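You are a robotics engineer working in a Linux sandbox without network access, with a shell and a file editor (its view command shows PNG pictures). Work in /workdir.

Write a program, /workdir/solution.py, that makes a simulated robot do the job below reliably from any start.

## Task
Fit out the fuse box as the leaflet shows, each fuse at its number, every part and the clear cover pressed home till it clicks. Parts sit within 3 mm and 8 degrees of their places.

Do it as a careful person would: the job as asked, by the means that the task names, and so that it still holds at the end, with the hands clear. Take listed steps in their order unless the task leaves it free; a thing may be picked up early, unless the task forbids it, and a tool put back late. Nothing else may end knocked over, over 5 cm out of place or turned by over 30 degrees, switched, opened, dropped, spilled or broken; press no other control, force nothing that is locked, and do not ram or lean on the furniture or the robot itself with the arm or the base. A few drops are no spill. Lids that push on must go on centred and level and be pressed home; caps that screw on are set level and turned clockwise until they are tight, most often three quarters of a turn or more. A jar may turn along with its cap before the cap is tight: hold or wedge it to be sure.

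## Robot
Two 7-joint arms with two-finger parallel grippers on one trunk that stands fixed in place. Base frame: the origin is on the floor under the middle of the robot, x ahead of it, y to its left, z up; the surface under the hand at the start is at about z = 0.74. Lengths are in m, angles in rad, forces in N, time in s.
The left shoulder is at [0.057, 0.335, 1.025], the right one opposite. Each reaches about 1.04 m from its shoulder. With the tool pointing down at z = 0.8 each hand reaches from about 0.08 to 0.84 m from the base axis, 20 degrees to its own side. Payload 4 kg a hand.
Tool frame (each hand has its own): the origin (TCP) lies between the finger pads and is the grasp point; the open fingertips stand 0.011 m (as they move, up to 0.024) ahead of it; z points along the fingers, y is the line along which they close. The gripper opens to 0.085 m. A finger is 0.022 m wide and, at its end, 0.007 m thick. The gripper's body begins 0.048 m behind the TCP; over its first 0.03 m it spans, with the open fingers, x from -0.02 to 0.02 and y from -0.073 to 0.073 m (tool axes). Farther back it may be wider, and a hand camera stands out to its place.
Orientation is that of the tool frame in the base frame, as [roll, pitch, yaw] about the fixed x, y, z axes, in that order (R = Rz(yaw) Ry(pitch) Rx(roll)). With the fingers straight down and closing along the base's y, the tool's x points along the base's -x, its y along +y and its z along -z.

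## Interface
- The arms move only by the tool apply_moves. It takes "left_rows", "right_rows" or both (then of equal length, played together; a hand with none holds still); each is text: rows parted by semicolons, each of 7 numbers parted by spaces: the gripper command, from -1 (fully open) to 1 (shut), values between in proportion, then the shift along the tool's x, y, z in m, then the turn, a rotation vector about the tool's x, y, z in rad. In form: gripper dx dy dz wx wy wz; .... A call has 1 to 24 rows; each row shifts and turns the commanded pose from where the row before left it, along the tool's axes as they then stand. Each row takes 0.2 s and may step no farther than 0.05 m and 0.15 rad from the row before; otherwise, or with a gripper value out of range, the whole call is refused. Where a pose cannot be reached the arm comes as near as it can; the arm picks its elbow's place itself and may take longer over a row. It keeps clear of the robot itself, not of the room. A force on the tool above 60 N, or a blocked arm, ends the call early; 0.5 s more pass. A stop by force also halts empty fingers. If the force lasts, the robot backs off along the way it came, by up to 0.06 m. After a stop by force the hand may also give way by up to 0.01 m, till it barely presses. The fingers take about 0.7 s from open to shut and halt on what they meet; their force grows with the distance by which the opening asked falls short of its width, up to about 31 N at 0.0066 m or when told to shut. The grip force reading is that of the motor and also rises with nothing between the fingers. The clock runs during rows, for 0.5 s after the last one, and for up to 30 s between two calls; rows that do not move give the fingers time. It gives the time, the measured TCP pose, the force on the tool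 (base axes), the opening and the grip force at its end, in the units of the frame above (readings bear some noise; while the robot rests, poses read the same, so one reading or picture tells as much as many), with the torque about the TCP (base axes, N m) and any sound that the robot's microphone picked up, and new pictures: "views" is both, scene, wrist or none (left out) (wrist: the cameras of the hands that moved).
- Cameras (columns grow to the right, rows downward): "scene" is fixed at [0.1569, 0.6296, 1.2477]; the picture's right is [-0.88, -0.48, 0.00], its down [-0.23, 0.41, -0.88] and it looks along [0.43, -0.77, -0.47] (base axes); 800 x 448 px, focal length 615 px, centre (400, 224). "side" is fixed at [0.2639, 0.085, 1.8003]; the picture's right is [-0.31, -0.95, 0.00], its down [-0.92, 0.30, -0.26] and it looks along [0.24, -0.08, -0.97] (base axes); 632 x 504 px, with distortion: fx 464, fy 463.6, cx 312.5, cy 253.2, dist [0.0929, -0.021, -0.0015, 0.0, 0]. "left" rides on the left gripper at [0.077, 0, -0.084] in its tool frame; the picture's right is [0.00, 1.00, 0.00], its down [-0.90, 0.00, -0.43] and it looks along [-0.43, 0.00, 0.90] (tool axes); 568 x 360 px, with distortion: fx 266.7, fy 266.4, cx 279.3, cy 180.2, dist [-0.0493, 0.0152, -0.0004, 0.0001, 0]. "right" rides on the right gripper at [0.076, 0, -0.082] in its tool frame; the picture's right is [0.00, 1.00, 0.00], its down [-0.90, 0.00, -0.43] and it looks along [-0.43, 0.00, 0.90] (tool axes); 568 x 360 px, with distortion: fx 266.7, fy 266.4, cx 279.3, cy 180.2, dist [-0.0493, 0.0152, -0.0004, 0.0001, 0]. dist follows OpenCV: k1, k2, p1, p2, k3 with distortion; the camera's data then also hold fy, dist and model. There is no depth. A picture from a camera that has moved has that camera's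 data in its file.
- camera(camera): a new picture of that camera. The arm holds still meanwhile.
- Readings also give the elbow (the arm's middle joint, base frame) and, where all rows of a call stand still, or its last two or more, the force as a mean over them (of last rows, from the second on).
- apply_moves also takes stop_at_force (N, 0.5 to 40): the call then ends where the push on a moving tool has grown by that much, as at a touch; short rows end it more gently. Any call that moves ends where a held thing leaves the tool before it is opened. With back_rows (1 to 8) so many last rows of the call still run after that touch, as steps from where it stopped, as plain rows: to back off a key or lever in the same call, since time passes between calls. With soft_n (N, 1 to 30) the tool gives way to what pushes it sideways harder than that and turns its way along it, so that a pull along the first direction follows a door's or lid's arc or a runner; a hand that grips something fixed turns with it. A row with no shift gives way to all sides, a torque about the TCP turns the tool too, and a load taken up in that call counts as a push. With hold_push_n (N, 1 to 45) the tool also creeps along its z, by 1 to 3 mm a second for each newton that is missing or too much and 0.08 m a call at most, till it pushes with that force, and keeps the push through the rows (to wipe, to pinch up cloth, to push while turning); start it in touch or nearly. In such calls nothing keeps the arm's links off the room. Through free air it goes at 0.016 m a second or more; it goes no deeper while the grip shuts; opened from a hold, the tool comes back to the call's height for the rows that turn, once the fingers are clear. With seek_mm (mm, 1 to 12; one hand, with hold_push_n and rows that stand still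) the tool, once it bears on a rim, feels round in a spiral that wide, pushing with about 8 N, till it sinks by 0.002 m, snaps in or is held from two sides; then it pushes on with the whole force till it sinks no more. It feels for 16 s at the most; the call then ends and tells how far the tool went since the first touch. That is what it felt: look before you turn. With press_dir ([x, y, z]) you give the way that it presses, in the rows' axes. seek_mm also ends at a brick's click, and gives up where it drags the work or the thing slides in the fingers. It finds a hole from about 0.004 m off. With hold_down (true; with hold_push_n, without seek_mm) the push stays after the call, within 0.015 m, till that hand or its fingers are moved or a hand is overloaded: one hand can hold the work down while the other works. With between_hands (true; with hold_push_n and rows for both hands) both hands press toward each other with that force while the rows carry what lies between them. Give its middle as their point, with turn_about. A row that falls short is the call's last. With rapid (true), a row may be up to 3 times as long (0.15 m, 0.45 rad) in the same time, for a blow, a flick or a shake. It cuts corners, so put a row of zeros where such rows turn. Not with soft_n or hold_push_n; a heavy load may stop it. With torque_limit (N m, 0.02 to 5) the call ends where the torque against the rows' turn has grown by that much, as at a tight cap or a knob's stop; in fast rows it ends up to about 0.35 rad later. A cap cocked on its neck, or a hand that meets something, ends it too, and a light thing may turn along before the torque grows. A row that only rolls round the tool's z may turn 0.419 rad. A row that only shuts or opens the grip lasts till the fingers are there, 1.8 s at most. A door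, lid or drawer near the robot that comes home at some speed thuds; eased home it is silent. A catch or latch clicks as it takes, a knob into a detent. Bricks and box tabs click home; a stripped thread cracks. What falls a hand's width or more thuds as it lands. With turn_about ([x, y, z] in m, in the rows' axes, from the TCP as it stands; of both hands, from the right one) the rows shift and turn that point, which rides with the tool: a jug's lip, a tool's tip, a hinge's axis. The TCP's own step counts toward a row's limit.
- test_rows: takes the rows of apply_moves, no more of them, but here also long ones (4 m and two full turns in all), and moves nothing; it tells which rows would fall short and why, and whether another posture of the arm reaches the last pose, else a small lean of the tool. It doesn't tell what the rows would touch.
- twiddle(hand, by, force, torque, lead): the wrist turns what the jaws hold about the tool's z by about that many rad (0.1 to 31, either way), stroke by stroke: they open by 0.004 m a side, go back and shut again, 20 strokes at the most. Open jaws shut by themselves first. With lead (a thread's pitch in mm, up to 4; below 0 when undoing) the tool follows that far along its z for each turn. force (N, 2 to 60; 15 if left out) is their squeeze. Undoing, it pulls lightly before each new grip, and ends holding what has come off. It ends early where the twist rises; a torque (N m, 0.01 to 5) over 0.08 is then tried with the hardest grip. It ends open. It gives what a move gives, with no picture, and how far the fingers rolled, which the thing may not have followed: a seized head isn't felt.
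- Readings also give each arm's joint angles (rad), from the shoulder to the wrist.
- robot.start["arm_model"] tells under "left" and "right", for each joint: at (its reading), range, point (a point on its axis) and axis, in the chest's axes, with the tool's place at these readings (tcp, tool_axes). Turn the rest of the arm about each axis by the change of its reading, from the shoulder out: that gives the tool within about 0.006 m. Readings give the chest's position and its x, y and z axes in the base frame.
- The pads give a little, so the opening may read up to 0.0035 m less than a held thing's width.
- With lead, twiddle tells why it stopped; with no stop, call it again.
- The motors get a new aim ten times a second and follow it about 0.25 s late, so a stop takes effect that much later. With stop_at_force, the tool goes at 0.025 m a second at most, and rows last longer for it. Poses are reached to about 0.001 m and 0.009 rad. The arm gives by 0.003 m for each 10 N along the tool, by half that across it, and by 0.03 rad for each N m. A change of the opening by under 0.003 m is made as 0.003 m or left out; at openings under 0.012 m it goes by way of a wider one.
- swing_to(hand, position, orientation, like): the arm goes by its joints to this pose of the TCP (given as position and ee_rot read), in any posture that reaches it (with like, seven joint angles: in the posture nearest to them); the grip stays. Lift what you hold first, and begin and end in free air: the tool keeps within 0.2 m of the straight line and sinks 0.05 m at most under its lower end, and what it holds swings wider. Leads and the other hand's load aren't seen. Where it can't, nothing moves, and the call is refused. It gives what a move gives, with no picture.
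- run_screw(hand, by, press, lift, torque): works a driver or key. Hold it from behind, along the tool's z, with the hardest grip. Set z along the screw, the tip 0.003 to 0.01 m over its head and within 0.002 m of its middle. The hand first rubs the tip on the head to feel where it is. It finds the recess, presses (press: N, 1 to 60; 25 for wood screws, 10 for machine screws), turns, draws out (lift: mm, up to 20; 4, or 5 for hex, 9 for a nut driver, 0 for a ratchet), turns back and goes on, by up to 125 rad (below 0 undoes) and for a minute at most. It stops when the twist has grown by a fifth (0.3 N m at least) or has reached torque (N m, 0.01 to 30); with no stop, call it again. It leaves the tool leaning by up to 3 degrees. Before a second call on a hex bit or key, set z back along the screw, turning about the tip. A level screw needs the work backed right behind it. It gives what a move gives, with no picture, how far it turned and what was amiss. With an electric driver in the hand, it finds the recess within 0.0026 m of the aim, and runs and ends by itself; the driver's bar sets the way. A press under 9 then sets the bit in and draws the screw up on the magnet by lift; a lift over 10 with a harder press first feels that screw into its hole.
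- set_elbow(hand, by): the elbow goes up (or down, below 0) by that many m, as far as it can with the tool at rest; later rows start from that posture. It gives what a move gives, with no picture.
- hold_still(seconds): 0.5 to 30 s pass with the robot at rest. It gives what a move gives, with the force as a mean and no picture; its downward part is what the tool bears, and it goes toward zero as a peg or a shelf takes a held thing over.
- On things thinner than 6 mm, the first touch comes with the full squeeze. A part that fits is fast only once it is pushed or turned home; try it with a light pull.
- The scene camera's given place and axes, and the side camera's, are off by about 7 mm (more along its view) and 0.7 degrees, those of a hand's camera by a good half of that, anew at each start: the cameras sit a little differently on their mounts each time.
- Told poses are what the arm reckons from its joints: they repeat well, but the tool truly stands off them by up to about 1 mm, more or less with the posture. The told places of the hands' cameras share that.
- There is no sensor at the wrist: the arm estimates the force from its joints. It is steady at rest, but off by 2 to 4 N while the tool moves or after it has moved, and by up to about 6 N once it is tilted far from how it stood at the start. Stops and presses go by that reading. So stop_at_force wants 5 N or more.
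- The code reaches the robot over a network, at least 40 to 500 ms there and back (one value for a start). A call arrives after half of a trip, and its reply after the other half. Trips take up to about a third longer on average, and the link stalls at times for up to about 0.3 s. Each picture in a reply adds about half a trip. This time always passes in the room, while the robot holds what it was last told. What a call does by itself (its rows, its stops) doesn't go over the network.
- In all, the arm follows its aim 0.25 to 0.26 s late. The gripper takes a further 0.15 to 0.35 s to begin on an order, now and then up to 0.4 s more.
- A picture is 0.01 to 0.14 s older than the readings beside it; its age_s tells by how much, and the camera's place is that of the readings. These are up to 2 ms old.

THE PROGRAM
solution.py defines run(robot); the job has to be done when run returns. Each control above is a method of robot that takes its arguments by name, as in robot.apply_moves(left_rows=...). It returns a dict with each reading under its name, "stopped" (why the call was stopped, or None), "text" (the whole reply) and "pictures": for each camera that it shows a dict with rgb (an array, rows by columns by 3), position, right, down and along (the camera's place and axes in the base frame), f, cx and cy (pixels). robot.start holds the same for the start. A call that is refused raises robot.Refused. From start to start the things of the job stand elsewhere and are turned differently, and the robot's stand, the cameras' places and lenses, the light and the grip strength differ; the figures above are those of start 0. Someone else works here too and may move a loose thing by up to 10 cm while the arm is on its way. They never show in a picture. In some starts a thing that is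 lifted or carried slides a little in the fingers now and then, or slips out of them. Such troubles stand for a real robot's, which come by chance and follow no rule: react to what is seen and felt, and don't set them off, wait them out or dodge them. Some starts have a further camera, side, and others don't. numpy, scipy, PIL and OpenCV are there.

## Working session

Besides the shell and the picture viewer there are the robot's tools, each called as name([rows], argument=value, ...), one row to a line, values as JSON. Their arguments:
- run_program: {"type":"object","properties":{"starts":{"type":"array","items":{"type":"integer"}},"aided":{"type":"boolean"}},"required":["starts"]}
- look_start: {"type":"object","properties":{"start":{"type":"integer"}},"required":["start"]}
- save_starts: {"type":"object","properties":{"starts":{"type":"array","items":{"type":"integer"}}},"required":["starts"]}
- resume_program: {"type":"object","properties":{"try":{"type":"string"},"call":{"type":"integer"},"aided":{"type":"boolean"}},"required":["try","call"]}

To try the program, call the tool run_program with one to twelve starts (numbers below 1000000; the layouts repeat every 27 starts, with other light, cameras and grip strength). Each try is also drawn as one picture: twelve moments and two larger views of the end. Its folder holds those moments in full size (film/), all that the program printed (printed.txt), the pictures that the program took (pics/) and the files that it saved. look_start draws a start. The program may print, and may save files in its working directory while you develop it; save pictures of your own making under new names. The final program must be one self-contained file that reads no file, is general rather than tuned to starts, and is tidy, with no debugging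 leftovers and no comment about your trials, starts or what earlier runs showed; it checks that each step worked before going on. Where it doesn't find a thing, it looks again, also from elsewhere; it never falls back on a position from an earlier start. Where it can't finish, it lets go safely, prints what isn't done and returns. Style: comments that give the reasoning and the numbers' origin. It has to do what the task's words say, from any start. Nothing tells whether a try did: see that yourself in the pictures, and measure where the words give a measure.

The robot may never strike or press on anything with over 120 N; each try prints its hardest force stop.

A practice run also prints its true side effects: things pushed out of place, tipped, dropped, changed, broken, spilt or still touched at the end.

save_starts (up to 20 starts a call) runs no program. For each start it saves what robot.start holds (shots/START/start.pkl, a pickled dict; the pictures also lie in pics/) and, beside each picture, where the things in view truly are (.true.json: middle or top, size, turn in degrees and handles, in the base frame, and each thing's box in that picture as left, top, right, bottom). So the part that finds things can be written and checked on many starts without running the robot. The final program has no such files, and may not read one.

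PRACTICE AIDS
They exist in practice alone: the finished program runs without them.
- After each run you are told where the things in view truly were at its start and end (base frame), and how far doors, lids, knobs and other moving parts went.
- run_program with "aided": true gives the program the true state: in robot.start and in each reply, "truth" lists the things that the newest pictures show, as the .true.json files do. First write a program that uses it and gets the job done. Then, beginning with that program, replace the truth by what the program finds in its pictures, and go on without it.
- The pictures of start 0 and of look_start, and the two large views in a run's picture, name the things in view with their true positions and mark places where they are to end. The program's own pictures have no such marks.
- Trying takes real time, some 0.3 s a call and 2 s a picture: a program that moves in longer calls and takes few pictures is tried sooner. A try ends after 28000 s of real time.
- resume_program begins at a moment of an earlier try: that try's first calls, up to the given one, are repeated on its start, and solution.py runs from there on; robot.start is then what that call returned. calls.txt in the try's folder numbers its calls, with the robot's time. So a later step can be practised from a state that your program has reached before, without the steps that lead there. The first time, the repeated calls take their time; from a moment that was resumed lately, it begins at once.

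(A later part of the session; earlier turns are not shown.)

```bash
cd /workdir; cat src/e_parts.py src/f_bench.py
```

```text
# ---------------------------------------------------------------- the parts

class Kind:
    """A kind of part, with sizes in mm as measured in close pictures. Its frame has the origin in
    the middle of the body, x along the width, y through the thickness and z away from the pins."""

    def __init__(self, name, colours, size, pins, grip):
        self.name, self.colours = name, colours
        self.size = np.array(size) * MM
        self.width, self.thickness, self.height = self.size
        self.body = Shape(np.eye(4), self.size / 2)
        pins = Shape.spans(*pins).moved(frame(-Z * self.height / 2)) if pins else Shape()
        self.shape = self.body + pins
        self.looks = [(self.body, colours, 0), (pins, METAL, 0)]      # what a camera sees: shape, colours, how much higher
        self.pin_length = -self.shape.corners()[:, 2].min() - self.height / 2
        self.radius = np.linalg.norm(self.shape.corners(), axis=1).max()
        self.grip = grip * MM       # how far above the body's foot the fingertips take it


def blades(inner, outer, length, rows=(0,)):
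    return [((side * inner, side * outer), (y - 0.6, y + 0.6), (-length, 0)) for side in (-1, 1) for y in rows]


FUSES = {amps: Kind(f"{colour} {amps} A fuse", {colour: 1, "white": 0.4}, (19.6, 5.6, 13.3), blades(1.7, 7.4, 6.7), 10.5)
         for amps, colour in {30: "green", 20: "yellow", 15: "blue", 10: "red", 5: "orange", 3: "purple"}.items()}
BLACK_RELAY, WHITE_RELAY = (Kind(f"{name} relay", {name: 1, "grey": grey}, (22, 15, 25.3),
                                 blades(2.1, 8, 7.7, (-4, 4)), 18) for name, grey in (("black", 0.45), ("white", 0.6)))
IGNITER = Kind("igniter", {"blue": 1}, (53.3, 24, 35.5), [((-14.5, 14.5), (-6, 6), (-11.5, 0))], 20)
DIODE = Kind("diode", {"brown": 1}, (18, 10.6, 17), blades(1.7, 7.2, 7), 12)
FLASHER = Kind("flasher", dict(white=1, grey=1, black=0.7), (28, 28, 33), blades(1.7, 9.1, 9), 20)
# Its can mirrors the wood, but for a band of 45 degrees to either side of the top. From any side that
# band looks like a thinner can (radius times sin 45), which lies a third of the radius higher.
FLASHER.looks = [(Can.spans(((-10.5, 10.5), (-10.5, 10.5), (-11.5, 16))), FLASHER.colours, 4 * MM),
                 (Can.spans(((-14, 14), (-14, 14), (16, 16.5))), NEUTRAL | dict(wood=0.5), 0),
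                 (Can.spans(((-14.5, 14.5), (-14.5, 14.5), (-16.5, -11.5))), dict(black=1, grey=0.3), 0),
                 (FLASHER.looks[1][0], METAL | dict(black=0.55, wood=0.35), 0)]
COVER = Kind("cover", dict(grey=1, white=1, blue=0.5), (31, 135, 27), [], 15)      # the blue plate shows through it
COVER.looks = [(Shape.spans(((-15.5, 15.5), (-67.5, 67.5), (12, 13.5))), COVER.colours, 0)]        # its walls hardly show
KINDS = [*FUSES.values(), BLACK_RELAY, WHITE_RELAY, FLASHER, IGNITER, DIODE, COVER]

# The ways to rest on a level top; where the pins point sideways, they point along y.
FLAT, UPRIGHT, HEAD_DOWN = frame(turn=X * np.pi / 2), np.eye(4), frame(turn=X * np.pi)
ON_EDGE = FLAT @ frame(turn=Z * np.pi / 2)
HALF_TURN = frame(turn=Z * np.pi)       # every part looks and fits the same after this
RANDOM = np.random.default_rng(0)


def resting(kind, rest, floor):
    """The pose of a part that rests that way on the floor. On a rack, an upright one has its pins in a slot."""
    bearing = kind.body if rest is UPRIGHT and floor > TABLE + 12 * MM else kind.shape
    return shifted(rest, Z * (floor - bearing.moved(rest).corners()[:, 2].min()))


class Sight:
    """The pixels of one view round a place, as rays, and how well each suits each piece of a part."""

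    def __init__(self, view, kind, middle, bench):
        pitch, reach = place(inverse(view.pose), middle)[2] / view.focal[0], 1.25 * kind.radius + 6 * MM
        stride = int(reach / pitch / 60) + 1
        columns, rows = (np.arange(max(at - reach / pitch, 0), min(at + reach / pitch, size), stride).astype(int)
                         for at, size in zip(view.pixels(middle), view.size))
        patch = np.ix_(rows, columns)
        self.eye, self.kind, self.rays = view.eye, kind, view.rays(grid(rows, columns)[:, ::-1])
        self.pixel_area = (stride * pitch) ** 2

        def depth(shape):
            return (shape.near(middle, 2 * reach) + view.fingers).depths(self.eye, self.rays).min(0)

        self.screen, self.suits = depth(bench.fixtures()), []
        for _, colours, _ in kind.looks:
            suit = 2 * cv2.GaussianBlur(view.shows(colours), (0, 0), 0.8)[patch].ravel() - 1
            # A colour that the fingers or a fixture could have given says nothing for the part.
            alike = np.isfinite(depth(bench.lookalikes(view, colours)))
            self.suits.append(np.where(alike, np.minimum(suit, 0), suit))

    def covered(self, poses, picks=slice(None), grown=0.0):
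        """For each piece of the part and each pose, the rays that meet this piece first."""
        rays = self.rays[picks]
        depths = np.array([shape.grown(grown).moved(shifted(poses, Z * lift)).depths(self.eye, rays)
                           .reshape(-1, len(shape.poses), len(rays)).min(1) for shape, _, lift in self.kind.looks])
        return (depths == depths.min(0)) & (depths < self.screen[picks])

    def scores(self, poses, picks=slice(None)):
        """The area that suits the part at each pose, less the area that doesn't."""
        return self.pixel_area * sum(hit @ suit[picks] for hit, suit in zip(self.covered(poses, picks), self.suits))

    def ranks(self, poses):
        """Like scores, but quicker: only a sample of the rays on which the poses differ is cast."""
        hits = self.covered(poses[:6])
        picks = np.flatnonzero((hits != hits[:, :1]).any((0, 1)))
        return max(1, len(picks) / 400) * self.scores(poses, RANDOM.permutation(np.r_[picks, 0])[:400])

    def contrast(self, pose):
        """The area of the body that is in sight, and how much better its colour suits there than
        in a band round it (1 at best)."""
        inside = self.covered(pose)[0, 0]
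        near, far = (self.covered(pose, grown=by * MM).any((0, 1)) for by in (2, 5))
        inner, outer = (self.suits[0][zone].sum() / max(zone.sum(), 1) for zone in (inside, far & ~near))
        return inside.sum() * self.pixel_area, (inner - outer) / 2


def polish(sights, pose, axes, spread, rounds, fault=lambda poses: 0):
    """Improves a pose by the cross-entropy method: random steps (mm and degrees, in the given axes,
    about the part's middle), of which the best set the next round's middle and spread."""
    pivot = frame(pose[:3, 3], turn_of(axes))

    def stepped(steps):
        return pivot @ frame(steps[..., :3], steps[..., 3:]) @ inverse(pivot) @ pose

    mean, scatter = np.zeros(6), np.diag((spread * np.repeat([MM, DEG], 3)) ** 2)
    for _ in range(rounds):
        steps = RANDOM.multivariate_normal(np.zeros(6), scatter, 24, method="eigh", check_valid="ignore")
        steps = np.stack([steps, -steps], 1).reshape(-1, 6)
        poses = stepped(mean + steps)
        best = steps[np.argsort(fault(poses) - sum(sight.ranks(poses) for sight in sights))[:10]]
        mean, scatter = mean + best.mean(0), 0.3 * scatter + 0.7 * best.T @ best / len(best)
    return stepped(mean)


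class Part:
    """A loose part near a place, with the pose that suits the three best views of it."""

    def __init__(self, kind, middle, views, bench, careful=False):
        self.kind, self.inspected = kind, careful
        self.views = sorted((view for view in views if view.faces(middle)), key=lambda view: view.rating(middle))[:3]
        sights = [Sight(view, kind, middle, bench) for view in self.views]
        fixtures = bench.fixtures().near(middle, 3 * kind.radius)

        def scores(poses):
            return sum(sight.scores(poses) for sight in sights)

        def merit(fit):
            # Nearly all parts lie flat, so another way of resting has to suit a twentieth better.
            return scores(fit[0])[0] * (1 if fit[2] is FLAT else 0.95)

        floor = 1 - fixtures.depths(np.r_[middle[:2], 1], -Z[None]).min()
        floors = {floor, bench.table} if floor > TABLE + 5 * MM else {floor}
        rests = [UPRIGHT] if kind is COVER else [FLAT, UPRIGHT, HEAD_DOWN] + [ON_EDGE] * (kind is not FLASHER)
        headings = frame(np.r_[middle[:2], 0], np.outer(np.arange(0, 180, 15) * DEG, Z))
        roll, shift, fits = 30 * (kind is FLASHER), 2 + 0.08 * kind.radius / MM, []
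        for rest, floor in itertools.product(rests, floors):
            pose = resting(kind, rest, floor)
            first = headings[sum(sight.ranks(headings @ pose) for sight in sights).argmax()]
            # The body's outline hardly tells which end has the pins, so all four ways get a chance.
            for quarter in range(4 if abs(rest[2, 2]) < 0.5 else 1):
                axes = first @ frame(turn=Z * quarter * np.pi / 2)
                spread = [shift, shift, 0, 0, roll * (rest is FLAT), 8]
                fits.append((polish(sights, axes @ pose, axes, spread, 4), rest is FLAT, rest))
        likely = sorted(fits, key=merit)[-4:]
        fits = [(polish(sights, pose, level_axes(pose), [0.8, 0.8, 0, 0, roll * flat / 2, 2], 8), flat, rest)
                for pose, flat, rest in likely[-2:]]
        self.pose, _, self.rest = max(fits, key=merit)
        self.crowded = kind.shape.gaps(self.pose, (RACKS + HARDWARE).moved(bench.box))[0] < 3 * MM
        if self.crowded and len(sights) > 1 and careful:
            # It may lean on what it touches. It can neither sink into that nor float above it.
            slotless = (TABLE_TOP + HARDWARE).moved(bench.box).near(middle, 3 * kind.radius)

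            def fault(poses):
                sunk = -np.minimum(kind.body.gaps(poses, fixtures), kind.shape.gaps(poses, slotless))
                afloat = kind.shape.gaps(poses, fixtures)
                return len(sights) * kind.radius * (1.5 * np.maximum(sunk - MM, 0) + 0.7 * np.maximum(afloat - MM, 0))

            poses = np.array([polish(sights, shifted(pose, 3 * MM * Z), np.eye(4), [2, 2, 2.5, 18, 18, 8], 16, fault)
                              for pose, _, _ in likely + fits])
            worth = scores(poses) - fault(poses)
            if worth.max() > 1.03 * (scores(self.pose) - fault(self.pose))[0]:
                self.pose, self.rest = poses[worth.argmax()], None
        if kind is FLASHER and careful:
            self.find_roll(sights)
        self.score = scores(self.pose)[0] / len(sights)
        self.area, self.quality = self.standing_out(sights)

    def find_roll(self, sights):
        """Turns the flasher about its axis till its blades fit. Each view may be shifted a little by itself."""
        shifts = frame(grid(*[(-0.7 * MM, 0, 0.7 * MM)] * 2, [0]))
        foot = place(self.pose, -Z * self.kind.height / 2)
        for rolls in (np.arange(-90, 90, 10), np.arange(-12, 13, 2)):
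            poses, total = self.pose @ frame(turn=np.outer(rolls * DEG, Z)), 0
            for sight in sights:
                picks = np.linalg.norm(np.cross(unit(sight.rays), foot - sight.eye), axis=1) < 15 * MM
                if picks.any():
                    total = total + np.max([sight.scores(shift @ poses, picks) for shift in shifts], 0)
            self.pose = poses[np.convolve(np.pad(total, 1, "edge"), (1, 2, 1), "valid").argmax()]

    def standing_out(self, sights):
        areas, contrasts = np.transpose([sight.contrast(self.pose) for sight in sights])
        return areas.max(), areas @ contrasts / max(areas.sum(), 1e-9)

    def track(self, view, bench):
        """Trims the pose to a new close view. Gives whether the part lies as was thought."""
        sight, before = Sight(view, self.kind, self.middle, bench), self.pose
        self.pose = polish([sight], before, np.eye(4), [1.5, 1.5, 0, 0, 0, 3], 10)
        distance, angle = apart(before, self.pose)
        if distance > 6 * MM or angle > 12 * DEG or self.standing_out([sight])[1] < 0.45:
            return False
        if self.inspected or self.kind is COVER:
            return True
        # Seen from afar, the wrong side may have been taken for the one with the pins.
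        turned = frame(self.middle, np.outer((1, 2, 3), Z * np.pi / 2)) @ shifted(self.pose, -self.middle)
        rivals = np.array([polish([sight], pose, np.eye(4), [1.5, 1.5, 0, 0, 0, 1], 4) for pose in turned])
        sights = [sight] + [Sight(earlier, self.kind, self.middle, bench) for earlier in self.views]
        own, *others = sum(sight.scores(np.r_[[self.pose], rivals]) for sight in sights)
        return own > 0.98 * max(others)

    @property
    def middle(self):
        return self.pose[:3, 3]

    def shape(self):
        return self.kind.shape.moved(self.pose)


def level_axes(pose):
    """Level axes whose y points the way of the part's pins or, if it stands, of its own y."""
    way = -pose[:3, 2] if abs(pose[2, 2]) < 0.9 else pose[:3, 1]
    return frame(turn=Z * np.arctan2(-way[0], way[1]))


# ---------------------------------------------------------------- the bench

LEAFLET_WIDTH, LEAFLET_HEIGHT, LEAFLET_LEAN = 0.424, 0.30, 25 * DEG


class Bench:
    """All that is known of the table: the box with its fixtures, the leaflet and the loose parts."""

    def __init__(self, box):
        self.box, self.table = box, box[2, 3] - BOX_HEIGHT
        self.leaflet, self.loose = Shape(), []
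        self.seated = []        # (kind, pose)

    def furniture(self):
        """All that stays in place on the table."""
        return sum((kind.body.moved(pose) for kind, pose in self.seated), (HARDWARE + RACKS).moved(self.box)) + self.leaflet

    def fixtures(self):
        return self.furniture() + TABLE_TOP.moved(self.box)

    def clutter(self, but=None):
        return sum((part.shape() for part in self.loose if part is not but), Shape())

    def lookalikes(self, view, colours):
        """The known things that may show one of these colours."""
        known = [((HOUSING + BOLTS + CABLE).moved(self.box), NEUTRAL), (PLATE.moved(self.box), NEUTRAL | dict(blue=1))]
        known += [(kind.body.moved(pose), kind.colours | NEUTRAL) for kind, pose in self.seated]
        alike = sum((shape for shape, shown in known if set(shown) & set(colours)), Shape())
        return (alike + view.fingers + self.leaflet).grown(1.2 * MM)

    def find_leaflet(self, views):
        """Finds its lower edge: the longest straight line behind the box where wood gives way to paper."""
        xs, ys = np.arange(self.box[0, 3] + 0.125, 1.05, 2 * MM), np.arange(-0.7, 0.7, 4 * MM)
        points = []
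        for view in views:
            wood, paper = (view.plan(view.shows(names), frame(Z * TABLE), xs, ys) > 0.5
                           for names in (dict(wood=1), dict(white=1, grey=1)))
            rows, columns = np.nonzero(wood[:-4] & paper[2:-2] & paper[4:])
            edge = np.c_[xs[rows + 1], ys[columns], np.full(len(rows), TABLE)]
            points.append(edge[view.sees(edge)])
        points, lines = np.concatenate(points), []
        for yaw in np.arange(-30, 30, 0.5) * DEG:
            local = place(frame(turn=-Z * yaw), points)
            counts, bounds = np.histogram(local[:, 0], np.arange(0.3, 1.4, 4 * MM))
            lines.append((counts.max(), yaw, local[np.abs(local[:, 0] - bounds[counts.argmax()] - 2 * MM) < 4 * MM]))
        count, yaw, line = max(lines, key=lambda entry: entry[0])
        if count < 50:
            return False
        # Of the points on that line, those of the leaflet are the most that its width can span.
        along = np.sort(line[:, 1])
        ends = np.searchsorted(along, along + LEAFLET_WIDTH + 4 * MM)
        first = (ends - np.arange(len(along))).argmax()
        a, b = along[first], along[ends[first] - 1]
        foot = frame(turn=Z * yaw) @ frame((np.median(line[:, 0]), (a + b) / 2, TABLE))
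        half = max(LEAFLET_WIDTH - (b - a) / 2, LEAFLET_WIDTH / 2) + 3 * MM
        # It stands like a tent, so all that is behind its face counts as solid.
        face = foot @ frame(turn=Y * LEAFLET_LEAN) @ frame((0.11, 0, LEAFLET_HEIGHT / 2))
        self.leaflet = Shape(face, (0.11, half, LEAFLET_HEIGHT / 2))
        return True

    def blobs(self, view):
        """(kind, place) for each patch in the view that has a kind's colour, about its size and wood round it."""
        pitch = 2 * MM
        xs, ys = (np.arange(-0.3, 0.3, pitch) + at for at in view.eye[:2])
        points = np.stack(np.meshgrid(xs, ys, TABLE, indexing="ij"), -1)[:, :, 0]
        spots = np.float32(view.pixels(points))
        inside = ((spots > 1) & (spots < view.size - 2)).all(-1)
        wood = cv2.remap(view.shows(dict(wood=1)), spots, None, cv2.INTER_LINEAR) * inside
        for kind in KINDS:
            colour = cv2.remap(view.shows(kind.colours), spots, None, cv2.INTER_LINEAR) * inside
            shown = colour > 0.3
            colour[shown] *= ~self.lookalikes(view, kind.colours).grown(MM).hides(points[shown], view.eye)
            core = np.ones((int(kind.size.min() * 0.45 / pitch) + 1,) * 2)
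            _, labels, stats, centres = cv2.connectedComponentsWithStats(
                cv2.morphologyEx(np.uint8(colour > 0.42), cv2.MORPH_OPEN, core))
            faces = np.prod(kind.size) / kind.size
            areas = stats[:, cv2.CC_STAT_AREA] * pitch ** 2
            least = faces.max() if kind is COVER or kind is FLASHER else faces.min()
            for label in np.flatnonzero((0.35 * least < areas) & (areas < 2 * faces.sum())):
                patch = labels == label
                near, far = (cv2.dilate(np.uint8(patch), np.ones((size, size))) for size in (5, 15))
                if colour[patch].mean() - 2 * colour[far > near].mean() < 0.45 or wood[far > near].mean() < 0.2:
                    continue
                column, row = centres[label]
                ray = np.array([[xs[0] + row * pitch, ys[0] + column * pitch, TABLE]]) - view.eye
                raised = self.fixtures().moved(frame(Z * max(kind.size.min() / 2, 5 * MM)))
                middle = view.eye + ray[0] * raised.depths(view.eye, ray).min()
                if view.faces(middle):
                    yield kind, middle, view.rating(middle)

    def notice(self, views, but=None):
        """Brings the list of loose parts up to date with these views."""
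        for part in [part for part in self.loose if part is not but]:
            sights = [Sight(view, part.kind, part.middle, self) for view in views if view.faces(part.middle)]
            area, quality = part.standing_out(sights) if sights else (0, 1)
            if area > 0.6 * part.area and quality < 0.4:
                self.loose.remove(part)
        found = []
        for kind, middle, _ in sorted((blob for view in views for blob in self.blobs(view)), key=lambda b: b[2]):
            known = self.loose + [part for part in found if part.kind is kind and part.quality > 0.55]
            if not any(part.shape().near(middle, 4 * MM).poses.size for part in known):
                found.append(Part(kind, middle, views, self))
        # Where two guesses claim one patch, the one that explains more of it wins.
        for part in sorted(found, key=lambda part: -part.score):
            if part.quality > 0.55 and part.kind.body.gaps(part.pose, self.clutter())[0] > -3 * MM:
                self.loose.append(part)
```

```bash
cd /workdir; cat src/g_grips.py dev.py xl.py sm.py ed.py; ls runs | tail -30; df -h /workdir
```

```text
# ---------------------------------------------------------------- ways to grip

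# The parts lie on their sides and go in upright. The hand can lean about 60 degrees with its camera
# on top before it meets the table, so it picks at 60 and is left with 30 for putting in.
SEATING_LEAN = 30 * DEG
BACK_OFF = frame(-Z * 0.055)        # from here the grasp point is in the middle of the hand's picture
SIDE_ROOM = 6 * MM                  # between each open finger and the part


def seating_grip(kind):
    """The tool's pose in the frame of a part that is to be put in. For a part that lies with its y
    axis down, one corner of each fingertip is on the table."""
    tool = pointing_down((0, 0, 0), np.pi / 2, 0 if kind is COVER else SEATING_LEAN)
    corner = np.array([0, PAD_HALF_WIDTH if kind is COVER else kind.thickness / 2, kind.grip - kind.height / 2])
    return shifted(tool, corner - place(tool, (-PAD_HALF_WIDTH, 0, tip_reach(kind.width))))


def ready_pose(kind, middle, axes):
    """A part's pose as seating_grip wants it, from its middle and its level axes."""
    return frame(middle) @ axes @ (UPRIGHT if kind is COVER else FLAT @ HALF_TURN)


def cant(kind, poses):
    """How far each pose is tilted from lying flat or, for the cover, from standing."""
    up = poses[..., 2, :3]
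    level = up[..., 2] if kind is COVER else np.hypot(up[..., 0], up[..., 1]) if kind is FLASHER else np.abs(up[..., 1])
    return np.arccos(np.clip(level, -1, 1))


def laying_leans(kind, held):
    """(cost, lean) for the two best leans of the hand for putting down what it holds like this.
    A part that is let go within 45 degrees of flat topples flat."""
    leans = np.arange(-60, 46, 2.5)
    cants = cant(kind, frame(turn=np.outer(np.pi - leans * DEG, Y)) @ held) / DEG
    costs = np.where(cants < 45, cants / 10, 7) + np.abs(leans) / 30
    gentle = np.where(np.abs(leans) <= max(0, abs(leans[costs.argmin()]) - 20), costs, np.inf)
    return [(costs[k], leans[k] * DEG) for k in {costs.argmin(), gentle.argmin()}]


def fetching_grips(part, hand, obstacles):
    """(cost, tool pose, opening) for each direction from which the hand can get hold of the part."""
    kind, pose = part.kind, part.pose
    if kind is FLASHER:     # it is round, so any level line across it will do
        pose = pose @ frame(turn=Z * np.arctan2(-pose[2, 0], pose[2, 1]))
    corners, body = place(pose, kind.shape.corners()), place(pose, grid(*[np.linspace(-0.42, 0.42, 7)] * 3) * kind.size)
    near, grips = obstacles.near(part.middle, 0.3), []
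    for axis, flip, lean, tilt in itertools.product(range(3), (-1, 1), (0, -20, 20, -40, 40), (0, -12, 12, -24, 24)):
        across = flip * pose[:3, axis]
        if abs(across[2]) > 0.65 or np.ptp(corners @ across) > FULL_OPENING - 3 * SIDE_ROOM:
            continue
        down, square = unit(across * across[2] - Z), frame(part.middle)
        square[:3, :3] = np.transpose([np.cross(across, down), across, down])
        square = square @ frame(turn=Y * lean * DEG)
        tool = square @ frame(turn=X * tilt * DEG)
        if not hand.in_reach(tool, 0.004):
            continue
        spans, width = place(inverse(tool), corners)[:, 1], np.ptp(corners @ across)
        # The fingertips go down to just above the body's lowest point, or less far; a tall part
        # is taken by its top 20 mm.
        tips = place(tool, grid((-PAD_HALF_WIDTH, PAD_HALF_WIDTH), (-width / 2 - 5 * MM, width / 2 + 5 * MM), [0]))
        low, high = np.sort(kind.body.moved(pose).corners()[:, 2])[[0, -1]]
        asides, lifts = grid(np.array([0, -4, 4, -8, 8, -11, 11]) * MM, np.array([0.8, 2, 4, 7]) * MM).T
        depths = (max(low, high - 0.02) + lifts - tips[:, 2].min() - asides * tool[2, 0]) / tool[2, 2]
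        middle = np.full(len(asides), (spans.min() + spans.max()) / 2)
        tools = tool @ frame(np.c_[asides, middle, depths - tip_reach(width)])
        # A good grip has much of the body between the pads, and evenly about its middle.
        x, _, z = place(inverse(tool), body).T
        inside = (np.abs(x - asides[:, None]) < PAD_HALF_WIDTH) & (z < depths[:, None])
        shares = inside.mean(1) * max(1, np.ptp(x) / 0.03)
        costs = 4 * (1 - np.minimum(shares, 1)) + np.abs(inside @ x) / np.maximum(inside.sum(1), 1) / (4 * MM)
        costs[shares < (0.6 if axis == 2 else 0.25)] = np.inf
        best = (np.inf,)
        for room, narrow in ((SIDE_ROOM, 0), (3.5 * MM, 0.7), (2 * MM, 2)):
            opening = np.ptp(spans) + 2 * room
            shape = finger_shape(opening, width) + HAND_BODY
            gaps = np.minimum.reduce([shape.gaps(tools @ frame(-Z * back), near, 4 * MM) for back in (0, 0.02, 0.055)])
            total = np.where(gaps > 0, costs + narrow + (4 - gaps / MM) * 0.7, np.inf)
            best = min(best, (total.min(), tools[total.argmin()], opening), key=lambda grip: grip[0])
            if gaps[costs.argmin()] >= 4 * MM:
                break
        if np.isfinite(best[0]):
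            # The squeeze turns the part square to the pads, which undoes the tilt.
            after = min(laying_leans(kind, inverse(square) @ pose))[0]
            grips.append((best[0] + after + abs(lean) / 60 + abs(tilt) / 8 + (axis == 2), *best[1:]))
    return grips
# development harness: logs every robot call to log.txt, pickles the views, keeps the tool's output short
import os
os.environ.setdefault('OMP_NUM_THREADS','1'); os.environ.setdefault('OPENBLAS_NUM_THREADS','1')
import sys,pickle,time,traceback,builtins,re
import core
from core import *
cv2.setNumThreads(1)
np.set_printoptions(suppress=True,precision=1,linewidth=200)
S=dict(n=0,F=None,clock=0,t0=time.time())
def log(*a):
    with open('log.txt','a') as f: builtins.print(*a,file=f)
def say(*a): log(f"## {S['n']} t={S['clock']:.0f} cpu={time.process_time():.0f} real={time.time()-S['t0']:.0f}",*a)
core.print=say
def where():
    return '/'.join(f.name for f in traceback.extract_stack() if f.filename.endswith('core.py') and f.name not in('run','fit_out','seat','move','<genexpr>','arrive','reach','look'))
class Proxy:
    def __init__(s,r): s.r=r; s.start=r.start; s.Refused=r.Refused
    def __getattr__(s,name):
        def call(**k):
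            S['n']+=1
            try: r=getattr(s.r,name)(**k)
            except s.r.Refused as e: log(S['n'],where(),name,'REFUSED',str(e)[:200]); raise
            F=S['F']
            if name=='test_rows':
                if 'every row' not in r['text']: log(S['n'],where(),'no:',r['text'][:110].replace('\n','|'))
                return r
            S['clock']=r.get('clock',S['clock'])
            hn=k.get('hand') or k.get('camera') or ('left' if 'left_rows' in k else 'right'); h=getattr(F,hn)
            if name=='camera':
                B=F.bench or Bench(np.eye(4))
                pickle.dump(dict(pic=r['pictures'][hn],p=h.pose[:3,3],R=h.pose[:3,:3],w=h.opening,hand=hn,mount=h.mount.copy(),box=F.bench and F.bench.box,bias=h.bias,held=h.held,kind=h.kind and KINDS.index(h.kind),where=where(),truth=r.get('truth'),
                    seated=[(KINDS.index(k),p) for k,p in B.seated],loose=[(KINDS.index(p.kind),p.pose) for p in B.loose],leaflet=(B.leaflet.poses,B.leaflet.halves)),open(f"v{S['n']:04d}.pkl",'wb'))
                t=''
                if h.kind and r.get('truth'):
                    T=r['truth']; T=T['things'] if isinstance(T,dict) else T; P=h.pose@h.held; c=place(P,-Z*h.kind.pin_length/2)
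                    q=min(T,key=lambda q:np.linalg.norm(q['centre']-c),default=None)
                    if q: t=f"truth-model {(q['centre']-c)*1e3} {q['name']} yaw {q.get('yaw')} tilt {q.get('tilt')} | model yaw {np.arctan2(P[1,0],P[0,0])/DEG:.0f} tilt {np.arccos(P[2,2].clip(-1,1))/DEG:.0f}"
                log(S['n'],where(),'look',t); return r
            opt={a:b for a,b in k.items() if a in('stop_at_force','hold_push_n')}
            heard=[l for l in r['text'].split('\n') if 'heard' in l]
            p=np.array(r[hn+'_position'])*1e3; extra=''
            if h.kind and 'insert' in where():
                P=frame(p/1e3,Rotation.from_euler('xyz',r[hn+'_ee_rot']).as_rotvec())@h.held; extra=f"foot {place(inverse(F.bench.box)@P,-Z*h.kind.height/2)*1e3}"
            log(S['n'],f"{S['clock']:.0f}s",where(),hn[0],name if name!='apply_moves' else len(k[hn+'_rows'].split(';')),*opt.values(),p,f"w{r[hn+'_gripper_width']*1e3:.1f}",'F',np.array(r[hn+'_wrist_force']).round(),extra,*heard,(r['stopped'] or '')[8:90],
                np.array(r[hn+'_joint angles']) if where().endswith(('first_reached','park')) else '')
            return r
        return call
_init=Fitter.__init__
def init(self,robot): _init(self,robot); S['F']=self
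Fitter.__init__=init
RN={id(None):'free',id(FLAT):'flat',id(UPRIGHT):'up',id(HEAD_DOWN):'down',id(ON_EDGE):'edge'}
def desc(p): return f"{p.kind.name} {p.middle*1e3} {RN[id(p.rest)]} head {turn_of(level_axes(p.pose))[2]/DEG:.0f} cant {cant(p.kind,p.pose)/DEG:.0f} q {p.quality:.2f} cr {int(p.crowded)}"+(f" roll {np.arcsin(p.pose[2,0])/DEG:.0f}" if p.kind is FLASHER else '')
_notice=Bench.notice
def notice(self,views,*a):
    old=list(self.loose); _notice(self,views,*a)
    for p in old:
        if p not in self.loose: log('   gone',desc(p))
    for p in self.loose:
        if p not in old: log('   new',desc(p))
Bench.notice=notice
_track=Part.track
def track(self,view,bench):
    b=self.pose; r=_track(self,view,bench); log('   track',r,desc(self),'moved',(self.middle-b[:3,3])*1e3,f'{apart(b,self.pose)[1]/DEG:.1f}'); return r
Part.track=track
_insp=Fitter.inspect
def insp(self,part):
    r=_insp(self,part); log('   inspected',r and desc(r)); return r
Fitter.inspect=insp
def start_no(): return int(os.getcwd().split('start')[-1])
def main(robot,steps=None):
    if steps is not None: core.Fitter.fit_out.__defaults__=([STEPS[k] for k in steps],)
    try: core.run(Proxy(robot))
    except Exception: say(traceback.format_exc()); builtins.print(traceback.format_exc()[-400:])
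    say('end')
# experiment helpers on top of core
from core import *
import pickle,time,os,glob,json
np.set_printoptions(suppress=True,precision=2,linewidth=170)
def shot(h,tag):
    pic=h.robot.camera(camera=h.name)['pictures'][h.name]
    pickle.dump(dict(pic=pic,p=h.pose[:3,3],R=h.pose[:3,:3],w=h.opening,hand=h.name),open(tag+'.pkl','wb'))
    return View(pic,h)
class H:
    def __init__(s,name='right',mount=None): s.name=name; s.bias=np.zeros(3); s.mount=np.zeros(6) if mount is None else np.array(mount,float)
def mk(f,hs):
    d=pickle.load(open(f,'rb')); h=hs[d['hand']] if isinstance(hs,dict) else hs
    h.pose=np.eye(4); h.pose[:3,:3]=d['R']; h.pose[:3,3]=d['p']; h.opening=d['w']; v=View(d['pic'],h); v.file=f; return v
def truth(s):
    T={}
    for f in glob.glob(f'/workdir/shots/{s}/pics/*.true.json'):
        for t in json.load(open(f))['things']: T[(t['name'],tuple(t['centre']))]=t
    return list(T.values())
def start_no(): return int(os.getcwd().split('start')[-1])
def save(name,rgb,sc=1,gam=1):
    im=(255*(np.clip(rgb,0,255)/255)**gam).astype(np.uint8)
    if sc!=1: im=cv2.resize(im,None,fx=sc,fy=sc,interpolation=cv2.INTER_CUBIC if sc>1 else cv2.INTER_AREA)
    cv2.imwrite(name,im[...,::-1])
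def tile(ims,cols):
    h=max(i.shape[0] for i in ims); w=max(i.shape[1] for i in ims)
    ims=[cv2.copyMakeBorder(i,0,h-i.shape[0],0,w-i.shape[1],0) for i in ims]
    while len(ims)%cols: ims.append(np.zeros_like(ims[0]))
    return np.vstack([np.hstack(ims[i:i+cols]) for i in range(0,len(ims),cols)])
def rundir(s): return glob.glob(f'/workdir/runs/02[45]_start{s}')[0]
def hands(s):
    C=pickle.load(open('/workdir/tmp/cal.pkl','rb')); hs={}
    for n in('left','right'):
        m,b=C.get((s,n),(None,C[s,'right' if (s,'right') in C else 'left'][1])); hs[n]=H(n,m); hs[n].box=b
    return hs
def views(s,pat='*'):
    hs=hands(s); return [mk(f,hs) for f in sorted(glob.glob(f'{rundir(s)}/{pat}.pkl'))]
SS=[1,2,6,7,9,11,14,15,20,23,26]
def draw(im,v,shape,col=(0,255,0),sc=1,off=(0,0)):
    C=shape.corners().reshape(-1,8,3)
    for c in C:
        if (place(inverse(v.pose),c)[:,2]<.02).any(): continue
        for a in range(8):
            for b in (1,2,4):
                if not a&b:
                    p=(v.pixels(np.linspace(c[a],c[a|b],6))-off+.5)*sc-.5
                    if np.abs(p).max()<3000: cv2.polylines(im,[np.int32(p*16)],False,col,1,cv2.LINE_AA,4)
def crop(v,at,r,sc,shapes=(),gam=.7):
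    u=np.round(v.pixels(np.array(at))).astype(int); u=np.clip(u,0,v.size); im=cv2.copyMakeBorder(v.rgb,r,r,r,r,0)[u[1]:u[1]+2*r,u[0]:u[0]+2*r]
    im=np.uint8(np.clip(cv2.resize(255*(im/255)**gam,None,fx=sc,fy=sc,interpolation=cv2.INTER_CUBIC),0,255))
    for s,c in zip(shapes,[(0,255,0),(255,0,255),(0,255,255)]): draw(im,v,s,c,sc,u-r)
    return im
PAL=dict(wood=(225,215,190),black=(0,0,0),grey=(120,120,120),white=(255,255,255),green=(0,200,0),blue=(0,80,255),purple=(170,0,220),red=(255,0,0),brown=(120,50,0),orange=(255,140,0),yellow=(255,255,0))
def classmap(v): return sum(m[...,None]*np.float32(PAL[k]) for k,m in v.materials.items())
def kind_of(t):
    n=t['name'].split(); return next(k for k in KINDS if k.name.split()[-1]==n[-1] and (n[-1] not in('fuse','relay') or k.name.split()[0]==n[0]))
def ctr(p): return place(p.pose,-Z*p.kind.pin_length/2)
RN={id(None):'free',id(FLAT):'flat',id(UPRIGHT):'up',id(HEAD_DOWN):'down',id(ON_EDGE):'edge'}
def load(run,n):
    d=pickle.load(open(glob.glob(f'/workdir/runs/{run}*/v{n:04d}.pkl')[0],'rb')); h=H(d['hand'],d['mount']); h.box=d['box']; h.bias=d.get('bias',h.bias)
    h.pose=np.eye(4); h.pose[:3,:3]=d['R']; h.pose[:3,3]=d['p']; h.opening=d['w']; v=View(d['pic'],h); v.d=d; v.n=n
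    v.kind=None if d['kind'] is None else KINDS[d['kind']]; v.held=d['held']
    return v
def bench_of(v):
    B=Bench(v.hand.box); B.seated=[(KINDS[k],p if 'bias' in v.d else B.box@p) for k,p in v.d['seated']]; B.leaflet=Shape(*v.d['leaflet'])
    for k,pose in v.d['loose']:
        p=Part.__new__(Part); p.kind=KINDS[k]; p.pose=pose; p.inspected=False; B.loose.append(p)
    return B
def looks(run,pat):
    import re
    return [int(l.split()[0]) for l in open(glob.glob(f'/workdir/runs/{run}*/log.txt')[0]) if re.search(pat+r'\S* look',l)]
def lab(im,t): cv2.putText(im,str(t),(2,12),0,.4,(255,255,0)); return im
def truth_near(v,at):
    T=v.d['truth']; T=T['things'] if isinstance(T,dict) else T
    return min(T,key=lambda q:np.linalg.norm(q['centre']-np.array(at)))
import sys,glob,re,itertools
for d in sorted(glob.glob(f'/workdir/runs/{sys.argv[1]}*'),key=lambda d:int(d.split('start')[-1])):
    L=[l.rstrip() for l in open(d+'/log.txt') if l.startswith('##')]
    out=[]
    for l in L:
        m=re.match(r'## (\d+) t=(\d+) cpu=(\d+) real=(\d+) (.*)',l); n,t,c,r,msg=m.groups()
        if msg=='end': out.append((f't={t} cpu={c} real={r}',n)); continue
        if re.search(r'clicked True|is home',msg):
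            h=float(re.findall(r'-?[\d.]+',msg)[-1]) if 'height' in msg else 0
            if abs(h)<1.5: continue
        msg=msg.replace('it does not lie as was thought','LIE').replace('the fingers did not close on it as planned','CLOSE').replace('it slipped out of the fingers','SLIP').replace('it does not go in','NOTIN').replace('no hand can get at it','NOHAND').replace('it is not to be found','LOST').replace(' A fuse','')
        out.append((msg[:110],n))
    print(d.split('/')[-1][4:],'|',' | '.join(f"{k}@{g[0][1]}"+(f"x{len(g)}" if len(g)>1 else '') for k,g in ((k,list(g)) for k,g in itertools.groupby(out,key=lambda e:e[0]))))
def edit(p,*pairs):
    p='/workdir/src/'+p if '/' not in p else p
    s=open(p).read()
    for a,b in pairs:
        assert a in s,(p,a)
        s=s.replace(a,b)
    open(p,'w').write(s)
def swap(p,start,end,new):
    p='/workdir/src/'+p; s=open(p).read(); i=s.index(start); j=s.index(end,i) if end else len(s)
    open(p,'w').write(s[:i]+new+s[j:])
023_start11
023_start14
023_start15
023_start2
023_start20
023_start23
023_start26
023_start6
023_start7
023_start9
024_start1
025_start11
025_start14
025_start15
025_start2
025_start20
025_start23
025_start26
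025_start6
025_start7
025_start9
026_start0
027_start1
027_start2
027_start3
027_start4
027_start5
027_start6
027_start7
027_start8
Filesystem      Size  Used Avail Use% Mounted on
/dev/vda        252G  4.7G   77G   6% /
```

```bash
cd /workdir; python sm.py 027; echo; grep -n "insert" runs/027_start2/log.txt | head -40 | cut -c1-220
```

```text
start1 | black relay: the right arm stopped: stopped in row 1 (right hand): the held thing left the tool; the commanded@115 | black relay: LIE@120 | black relay: CLOSE@138 | black relay: the right arm stopped: stopped in row 1 (right hand): the held thing left the tool; the commanded@155 | black relay: LIE@162 | black relay: the right arm stopped: stopped in row 1 (right hand): the held thing left the tool; the commanded@179 | black relay: LIE@184 | black relay: CLOSE@202 | white relay: clicked True True, height 2.0@250 | white relay: NOTIN@301 | white relay: LIE@312 | white relay: NOTIN@358 | white relay: clicked True True, height 1.5@391 | black relay: NOTIN@430 | black relay: clicked True True, height 1.5@477 | flasher: clicked True True, height 2.1@541 | diode: NOTIN@634x8 | Not fitted: black relay, diode@1343 | t=1723 cpu=121 real=3215@1346
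start2 | black relay: NOTIN@163x8 | white relay: LIE@493 | white relay: NOTIN@546 | white relay: LIE@557 | white relay: NOTIN@607 | white relay: LIE@619 | white relay: clicked True True, height 1.5@662x2 | black relay: NOTIN@783 | black relay: clicked True True, height 1.6@822 | flasher: clicked True True, height 3.1@889 | green 30: clicked False True, height 0.8@1048 | red 10: NOTIN@1150 | Not fitted: black relay@1483 | t=1955 cpu=124 real=3469@1485
start3 | black relay: clicked True True, height 1.5@145 | white relay: LIE@195 | white relay: clicked True True, height 1.5@238 | white relay: NOTIN@298 | white relay: LIE@309 | white relay: clicked True True, height 1.7@353 | flasher: clicked True True, height 1.6@487 | diode: NOTIN@581 | All parts are fitted.@991 | t=1347 cpu=108 real=2496@994
start4 | black relay: SLIP@141 | white relay: LIE@227 | white relay: SLIP@249 | white relay: LIE@277 | white relay: clicked False True, height 0.6@323 | white relay: LOST@505x8 | flasher: CLOSE@1845x8 | igniter: LIE@2008 | green 30: CLOSE@2106 | green 30: NOHAND@2127x7 | purple 3: CLOSE@2440x2 | blue 15: CLOSE@2537x4 | cover: LOST@2849 | cover: LIE@3047 | cover: LOST@3244x2 | cover: LIE@3543x4 | Not fitted: white relay, flasher, green 30, cover@3894 | t=6098 cpu=594 real=8333@3897
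start5 | black relay: clicked True True, height 1.6@152 | white relay: clicked True True, height 1.5@235 | black relay: clicked True True, height 1.8@269 | flasher: clicked True True, height 1.8@334 | green 30: the arm cannot reach the socket@484 | All parts are fitted.@937 | t=1423 cpu=96 real=2492@939
start6 | black relay: NOTIN@155x2 | black relay: clicked True True, height 1.8@244 | white relay: the right arm stopped: stopped in row 1 (right hand): the force on the tool passed its limit at 6@252x2 | white relay: CLOSE@269 | white relay: NOHAND@280x13 | black relay: clicked True True, height 1.7@459 | flasher: clicked True True, height 1.9@526 | igniter: LIE@545 | red 10: SLIP@868x8 | Not fitted: white relay, white relay, red 10@1157 | t=1888 cpu=202 real=3201@1160
start7 | black relay: NOTIN@160x3 | black relay: clicked True True, height 7.8@287 | white relay: LIE@311 | white relay: clicked True True, height 1.6@355 | white relay: clicked False False, height 5.1@397 | black relay: NOTIN@452x8 | flasher: clicked True True, height 1.8@797 | igniter: LIE@828 | diode: NOTIN@914x2 | green 30: CLOSE@1011x2 | green 30: the left arm stopped: stopped in row 1 (left hand): the held thing left the tool; the commanded pose@1050 | green 30: LIE@1055 | green 30: the left arm stopped: stopped in row 1 (left hand): the held thing left the tool; the commanded pose@1072 | green 30: LIE@1077 | green 30: CLOSE@1096x2 | red 10: NOTIN@1218 | red 10: SLIP@1358 | blue 15: CLOSE@1474x4 | Not fitted: black relay, green 30@1633 | t=2395 cpu=135 real=4143@1635
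start8 | white relay: LIE@166x2 | black relay: CLOSE@277 | igniter: LIE@427 | blue 15: CLOSE@592x3 | blue 15: NOHAND@655x13 | Not fitted: blue 15, blue 15@1048 | t=1767 cpu=159 real=2910@1051

118:138 204s insert/first_reached r 22 [487.9  74.2 849.3] w22.9 F [ 1. -1.  0.] foot [-110.2   54.9   44.6]  [ 0.8  0.7  0.4  1.7 -1.1  0.9 -1.3]
119:139 insert look truth-model [-1.  -0.2 -1.2] black relay yaw -90.0 tilt 0 | model yaw 180 tilt 0
120:141 206s insert r 4 [666.1  74.5 838.8] w22.9 F [ 2. -0.  0.] foot [68.  56.5 34.2]  
121:142 207s insert r 3 [664.6  73.7 816.6] w22.9 F [ 1. -1. -0.] foot [66.5 55.7 12. ]  
122:143 208s insert r 1 [665.6  74.5 817. ] w22.9 F [ 1. -1. -1.] foot [67.5 56.5 12.4]  
123:144 insert look truth-model [-0.7 -0.6 -0.9] black relay yaw -90.0 tilt 0 | model yaw 180 tilt 0
124:145 210s insert/push r 6 14 [666.2  74.  812.4] w22.9 F [-4. -5. 14.] foot [68.3 56.3  7.9]  
125:146 213s insert/push r 11 14 [666.   74.1 812.1] w22.9 F [-4. -5. 14.] foot [68.1 56.3  7.6]  
126:147 insert look truth-model [-0.3 -0.4 -1.1] black relay yaw -90.0 tilt 1 | model yaw 180 tilt 1
127:148 214s insert r 1 [663.9  74.9 816.5] w22.9 F [ 2. -0. -2.] foot [65.4 56.5 11.8]  
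128:149 214s insert r 1 [665.6  74.7 815.8] w22.9 F [ 1. -2. -1.] foot [67.6 56.6 11.2]  
129:150 215s insert r 1 [665.   75.4 816.5] w22.9 F [ 0. -1. -0.] foot [66.7 57.5 12. ]  
130:151 insert look truth-model [-0.9 -0.6 -1.5] black relay yaw -90.0 tilt 1 | model yaw 180 tilt 0
131:152 217s insert/push r 6 14 [666.1  75.  812. ] w22.9 F [-4. -5. 14.] foot [68.  57.4  7.6]  
132:153 220s insert/push r 11 14 [666.   75.1 811.7] w22.9 F [-4. -5. 13.] foot [67.9 57.5  7.3]  
133:154 insert look truth-model [-0.  -0.5 -0.8] black relay yaw -90.0 tilt 3 | model yaw -180 tilt 1
134:155 221s insert r 1 [663.7  77.  816.1] w22.9 F [ 2. -1. -2.] foot [65.4 58.6 11.4]  
135:156 222s insert r 1 [665.1  71.8 815.6] w22.9 F [ 1.  1. -0.] foot [66.9 53.9 11.1]  
136:157 223s insert r 1 [665.   72.4 817.6] w22.9 F [ 1.  0. -0.] foot [67.1 54.2 12.9]  
137:158 insert look truth-model [-0.2 -0.4 -1.4] black relay yaw -90.0 tilt 4 | model yaw 180 tilt 0
138:159 225s insert/push r 6 14 [665.4  73.  814.4] w22.4 F [-4. -4. 14.] foot [67.4 55.   9.8]  
139:160 228s insert/push r 11 14 [665.4  73.8 814.2] w22.4 F [-3. -2. 14.] foot [67.4 55.9  9.7]  
140:161 insert look truth-model [-0.6 -2.  -1.2] black relay yaw -90.0 tilt 6 | model yaw 180 tilt 0
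141:162 228s insert r 1 [664.1  73.1 819.4] w22.4 F [1. 1. 1.] foot [66.  54.6 14.6]  
142:163 230s insert r 5 [488.1  72.7 848.4] w22.4 F [ 1. -1.  1.] foot [-110.2   53.5   43.7]  
160:181 255s insert/first_reached r 22 [488.2  74.7 849.5] w22.9 F [ 1. -2. -0.] foot [-109.9   55.4   44.8]  [ 0.4  0.7 -0.3  1.6 -0.5  0.6 -1.7]
161:182 insert look truth-model [-1.3 -0.7 -1.4] black relay yaw -90.0 tilt 1 | model yaw 180 tilt 0
162:184 256s insert r 4 [665.9  73.8 837.8] w22.4 F [ 1. -1. -0.] foot [67.6 55.9 33.3]  
163:185 258s insert r 3 [665.2  75.3 816.5] w22.4 F [ 0. -1. -0.] foot [67.2 57.4 12. ]  
164:186 258s insert r 1 [664.8  73.6 817.1] w22.4 F [ 0. -1.  0.] foot [66.7 55.7 12.6]  
165:187 insert look truth-model [-0.9  0.2 -1.1] black relay yaw -91.0 tilt 1 | model yaw 179 tilt 0
166:188 260s insert/push r 6 14 [665.6  73.9 811.7] w22.4 F [-2. -2. 12.] foot [67.6 56.   7.2]  
167:189 263s insert/push r 11 14 [665.8  74.  811.2] w22.4 F [-4. -4. 14.] foot [67.7 56.   6.6]  
168:190 insert look truth-model [-0.9 -0.2 -1.1] black relay yaw -90.0 tilt 0 | model yaw 180 tilt 0
169:191 264s insert r 1 [663.9  72.8 817.7] w22.4 F [ 1. -1. -0.] foot [65.8 54.4 13. ]  
170:192 265s insert r 1 [665.2  76.1 816. ] w22.4 F [ 1. -1. -0.] foot [67.  58.1 11.4]  
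171:193 266s insert r 1 [665.   76.3 815.8] w22.4 F [ 1. -1. -0.] foot [66.8 58.3 11.2]  
172:194 insert look truth-model [-0.  -0.5 -1.7] black relay yaw -90.0 tilt 0 | model yaw 180 tilt 0
173:195 268s insert/push r 6 14 [666.   75.1 811.9] w22.9 F [-3. -5. 13.] foot [68.  57.4  7.5]  
174:196 270s insert/push r 11 14 [666.   75.1 811.6] w22.4 F [-3. -5. 13.] foot [67.9 57.4  7.2]  
```

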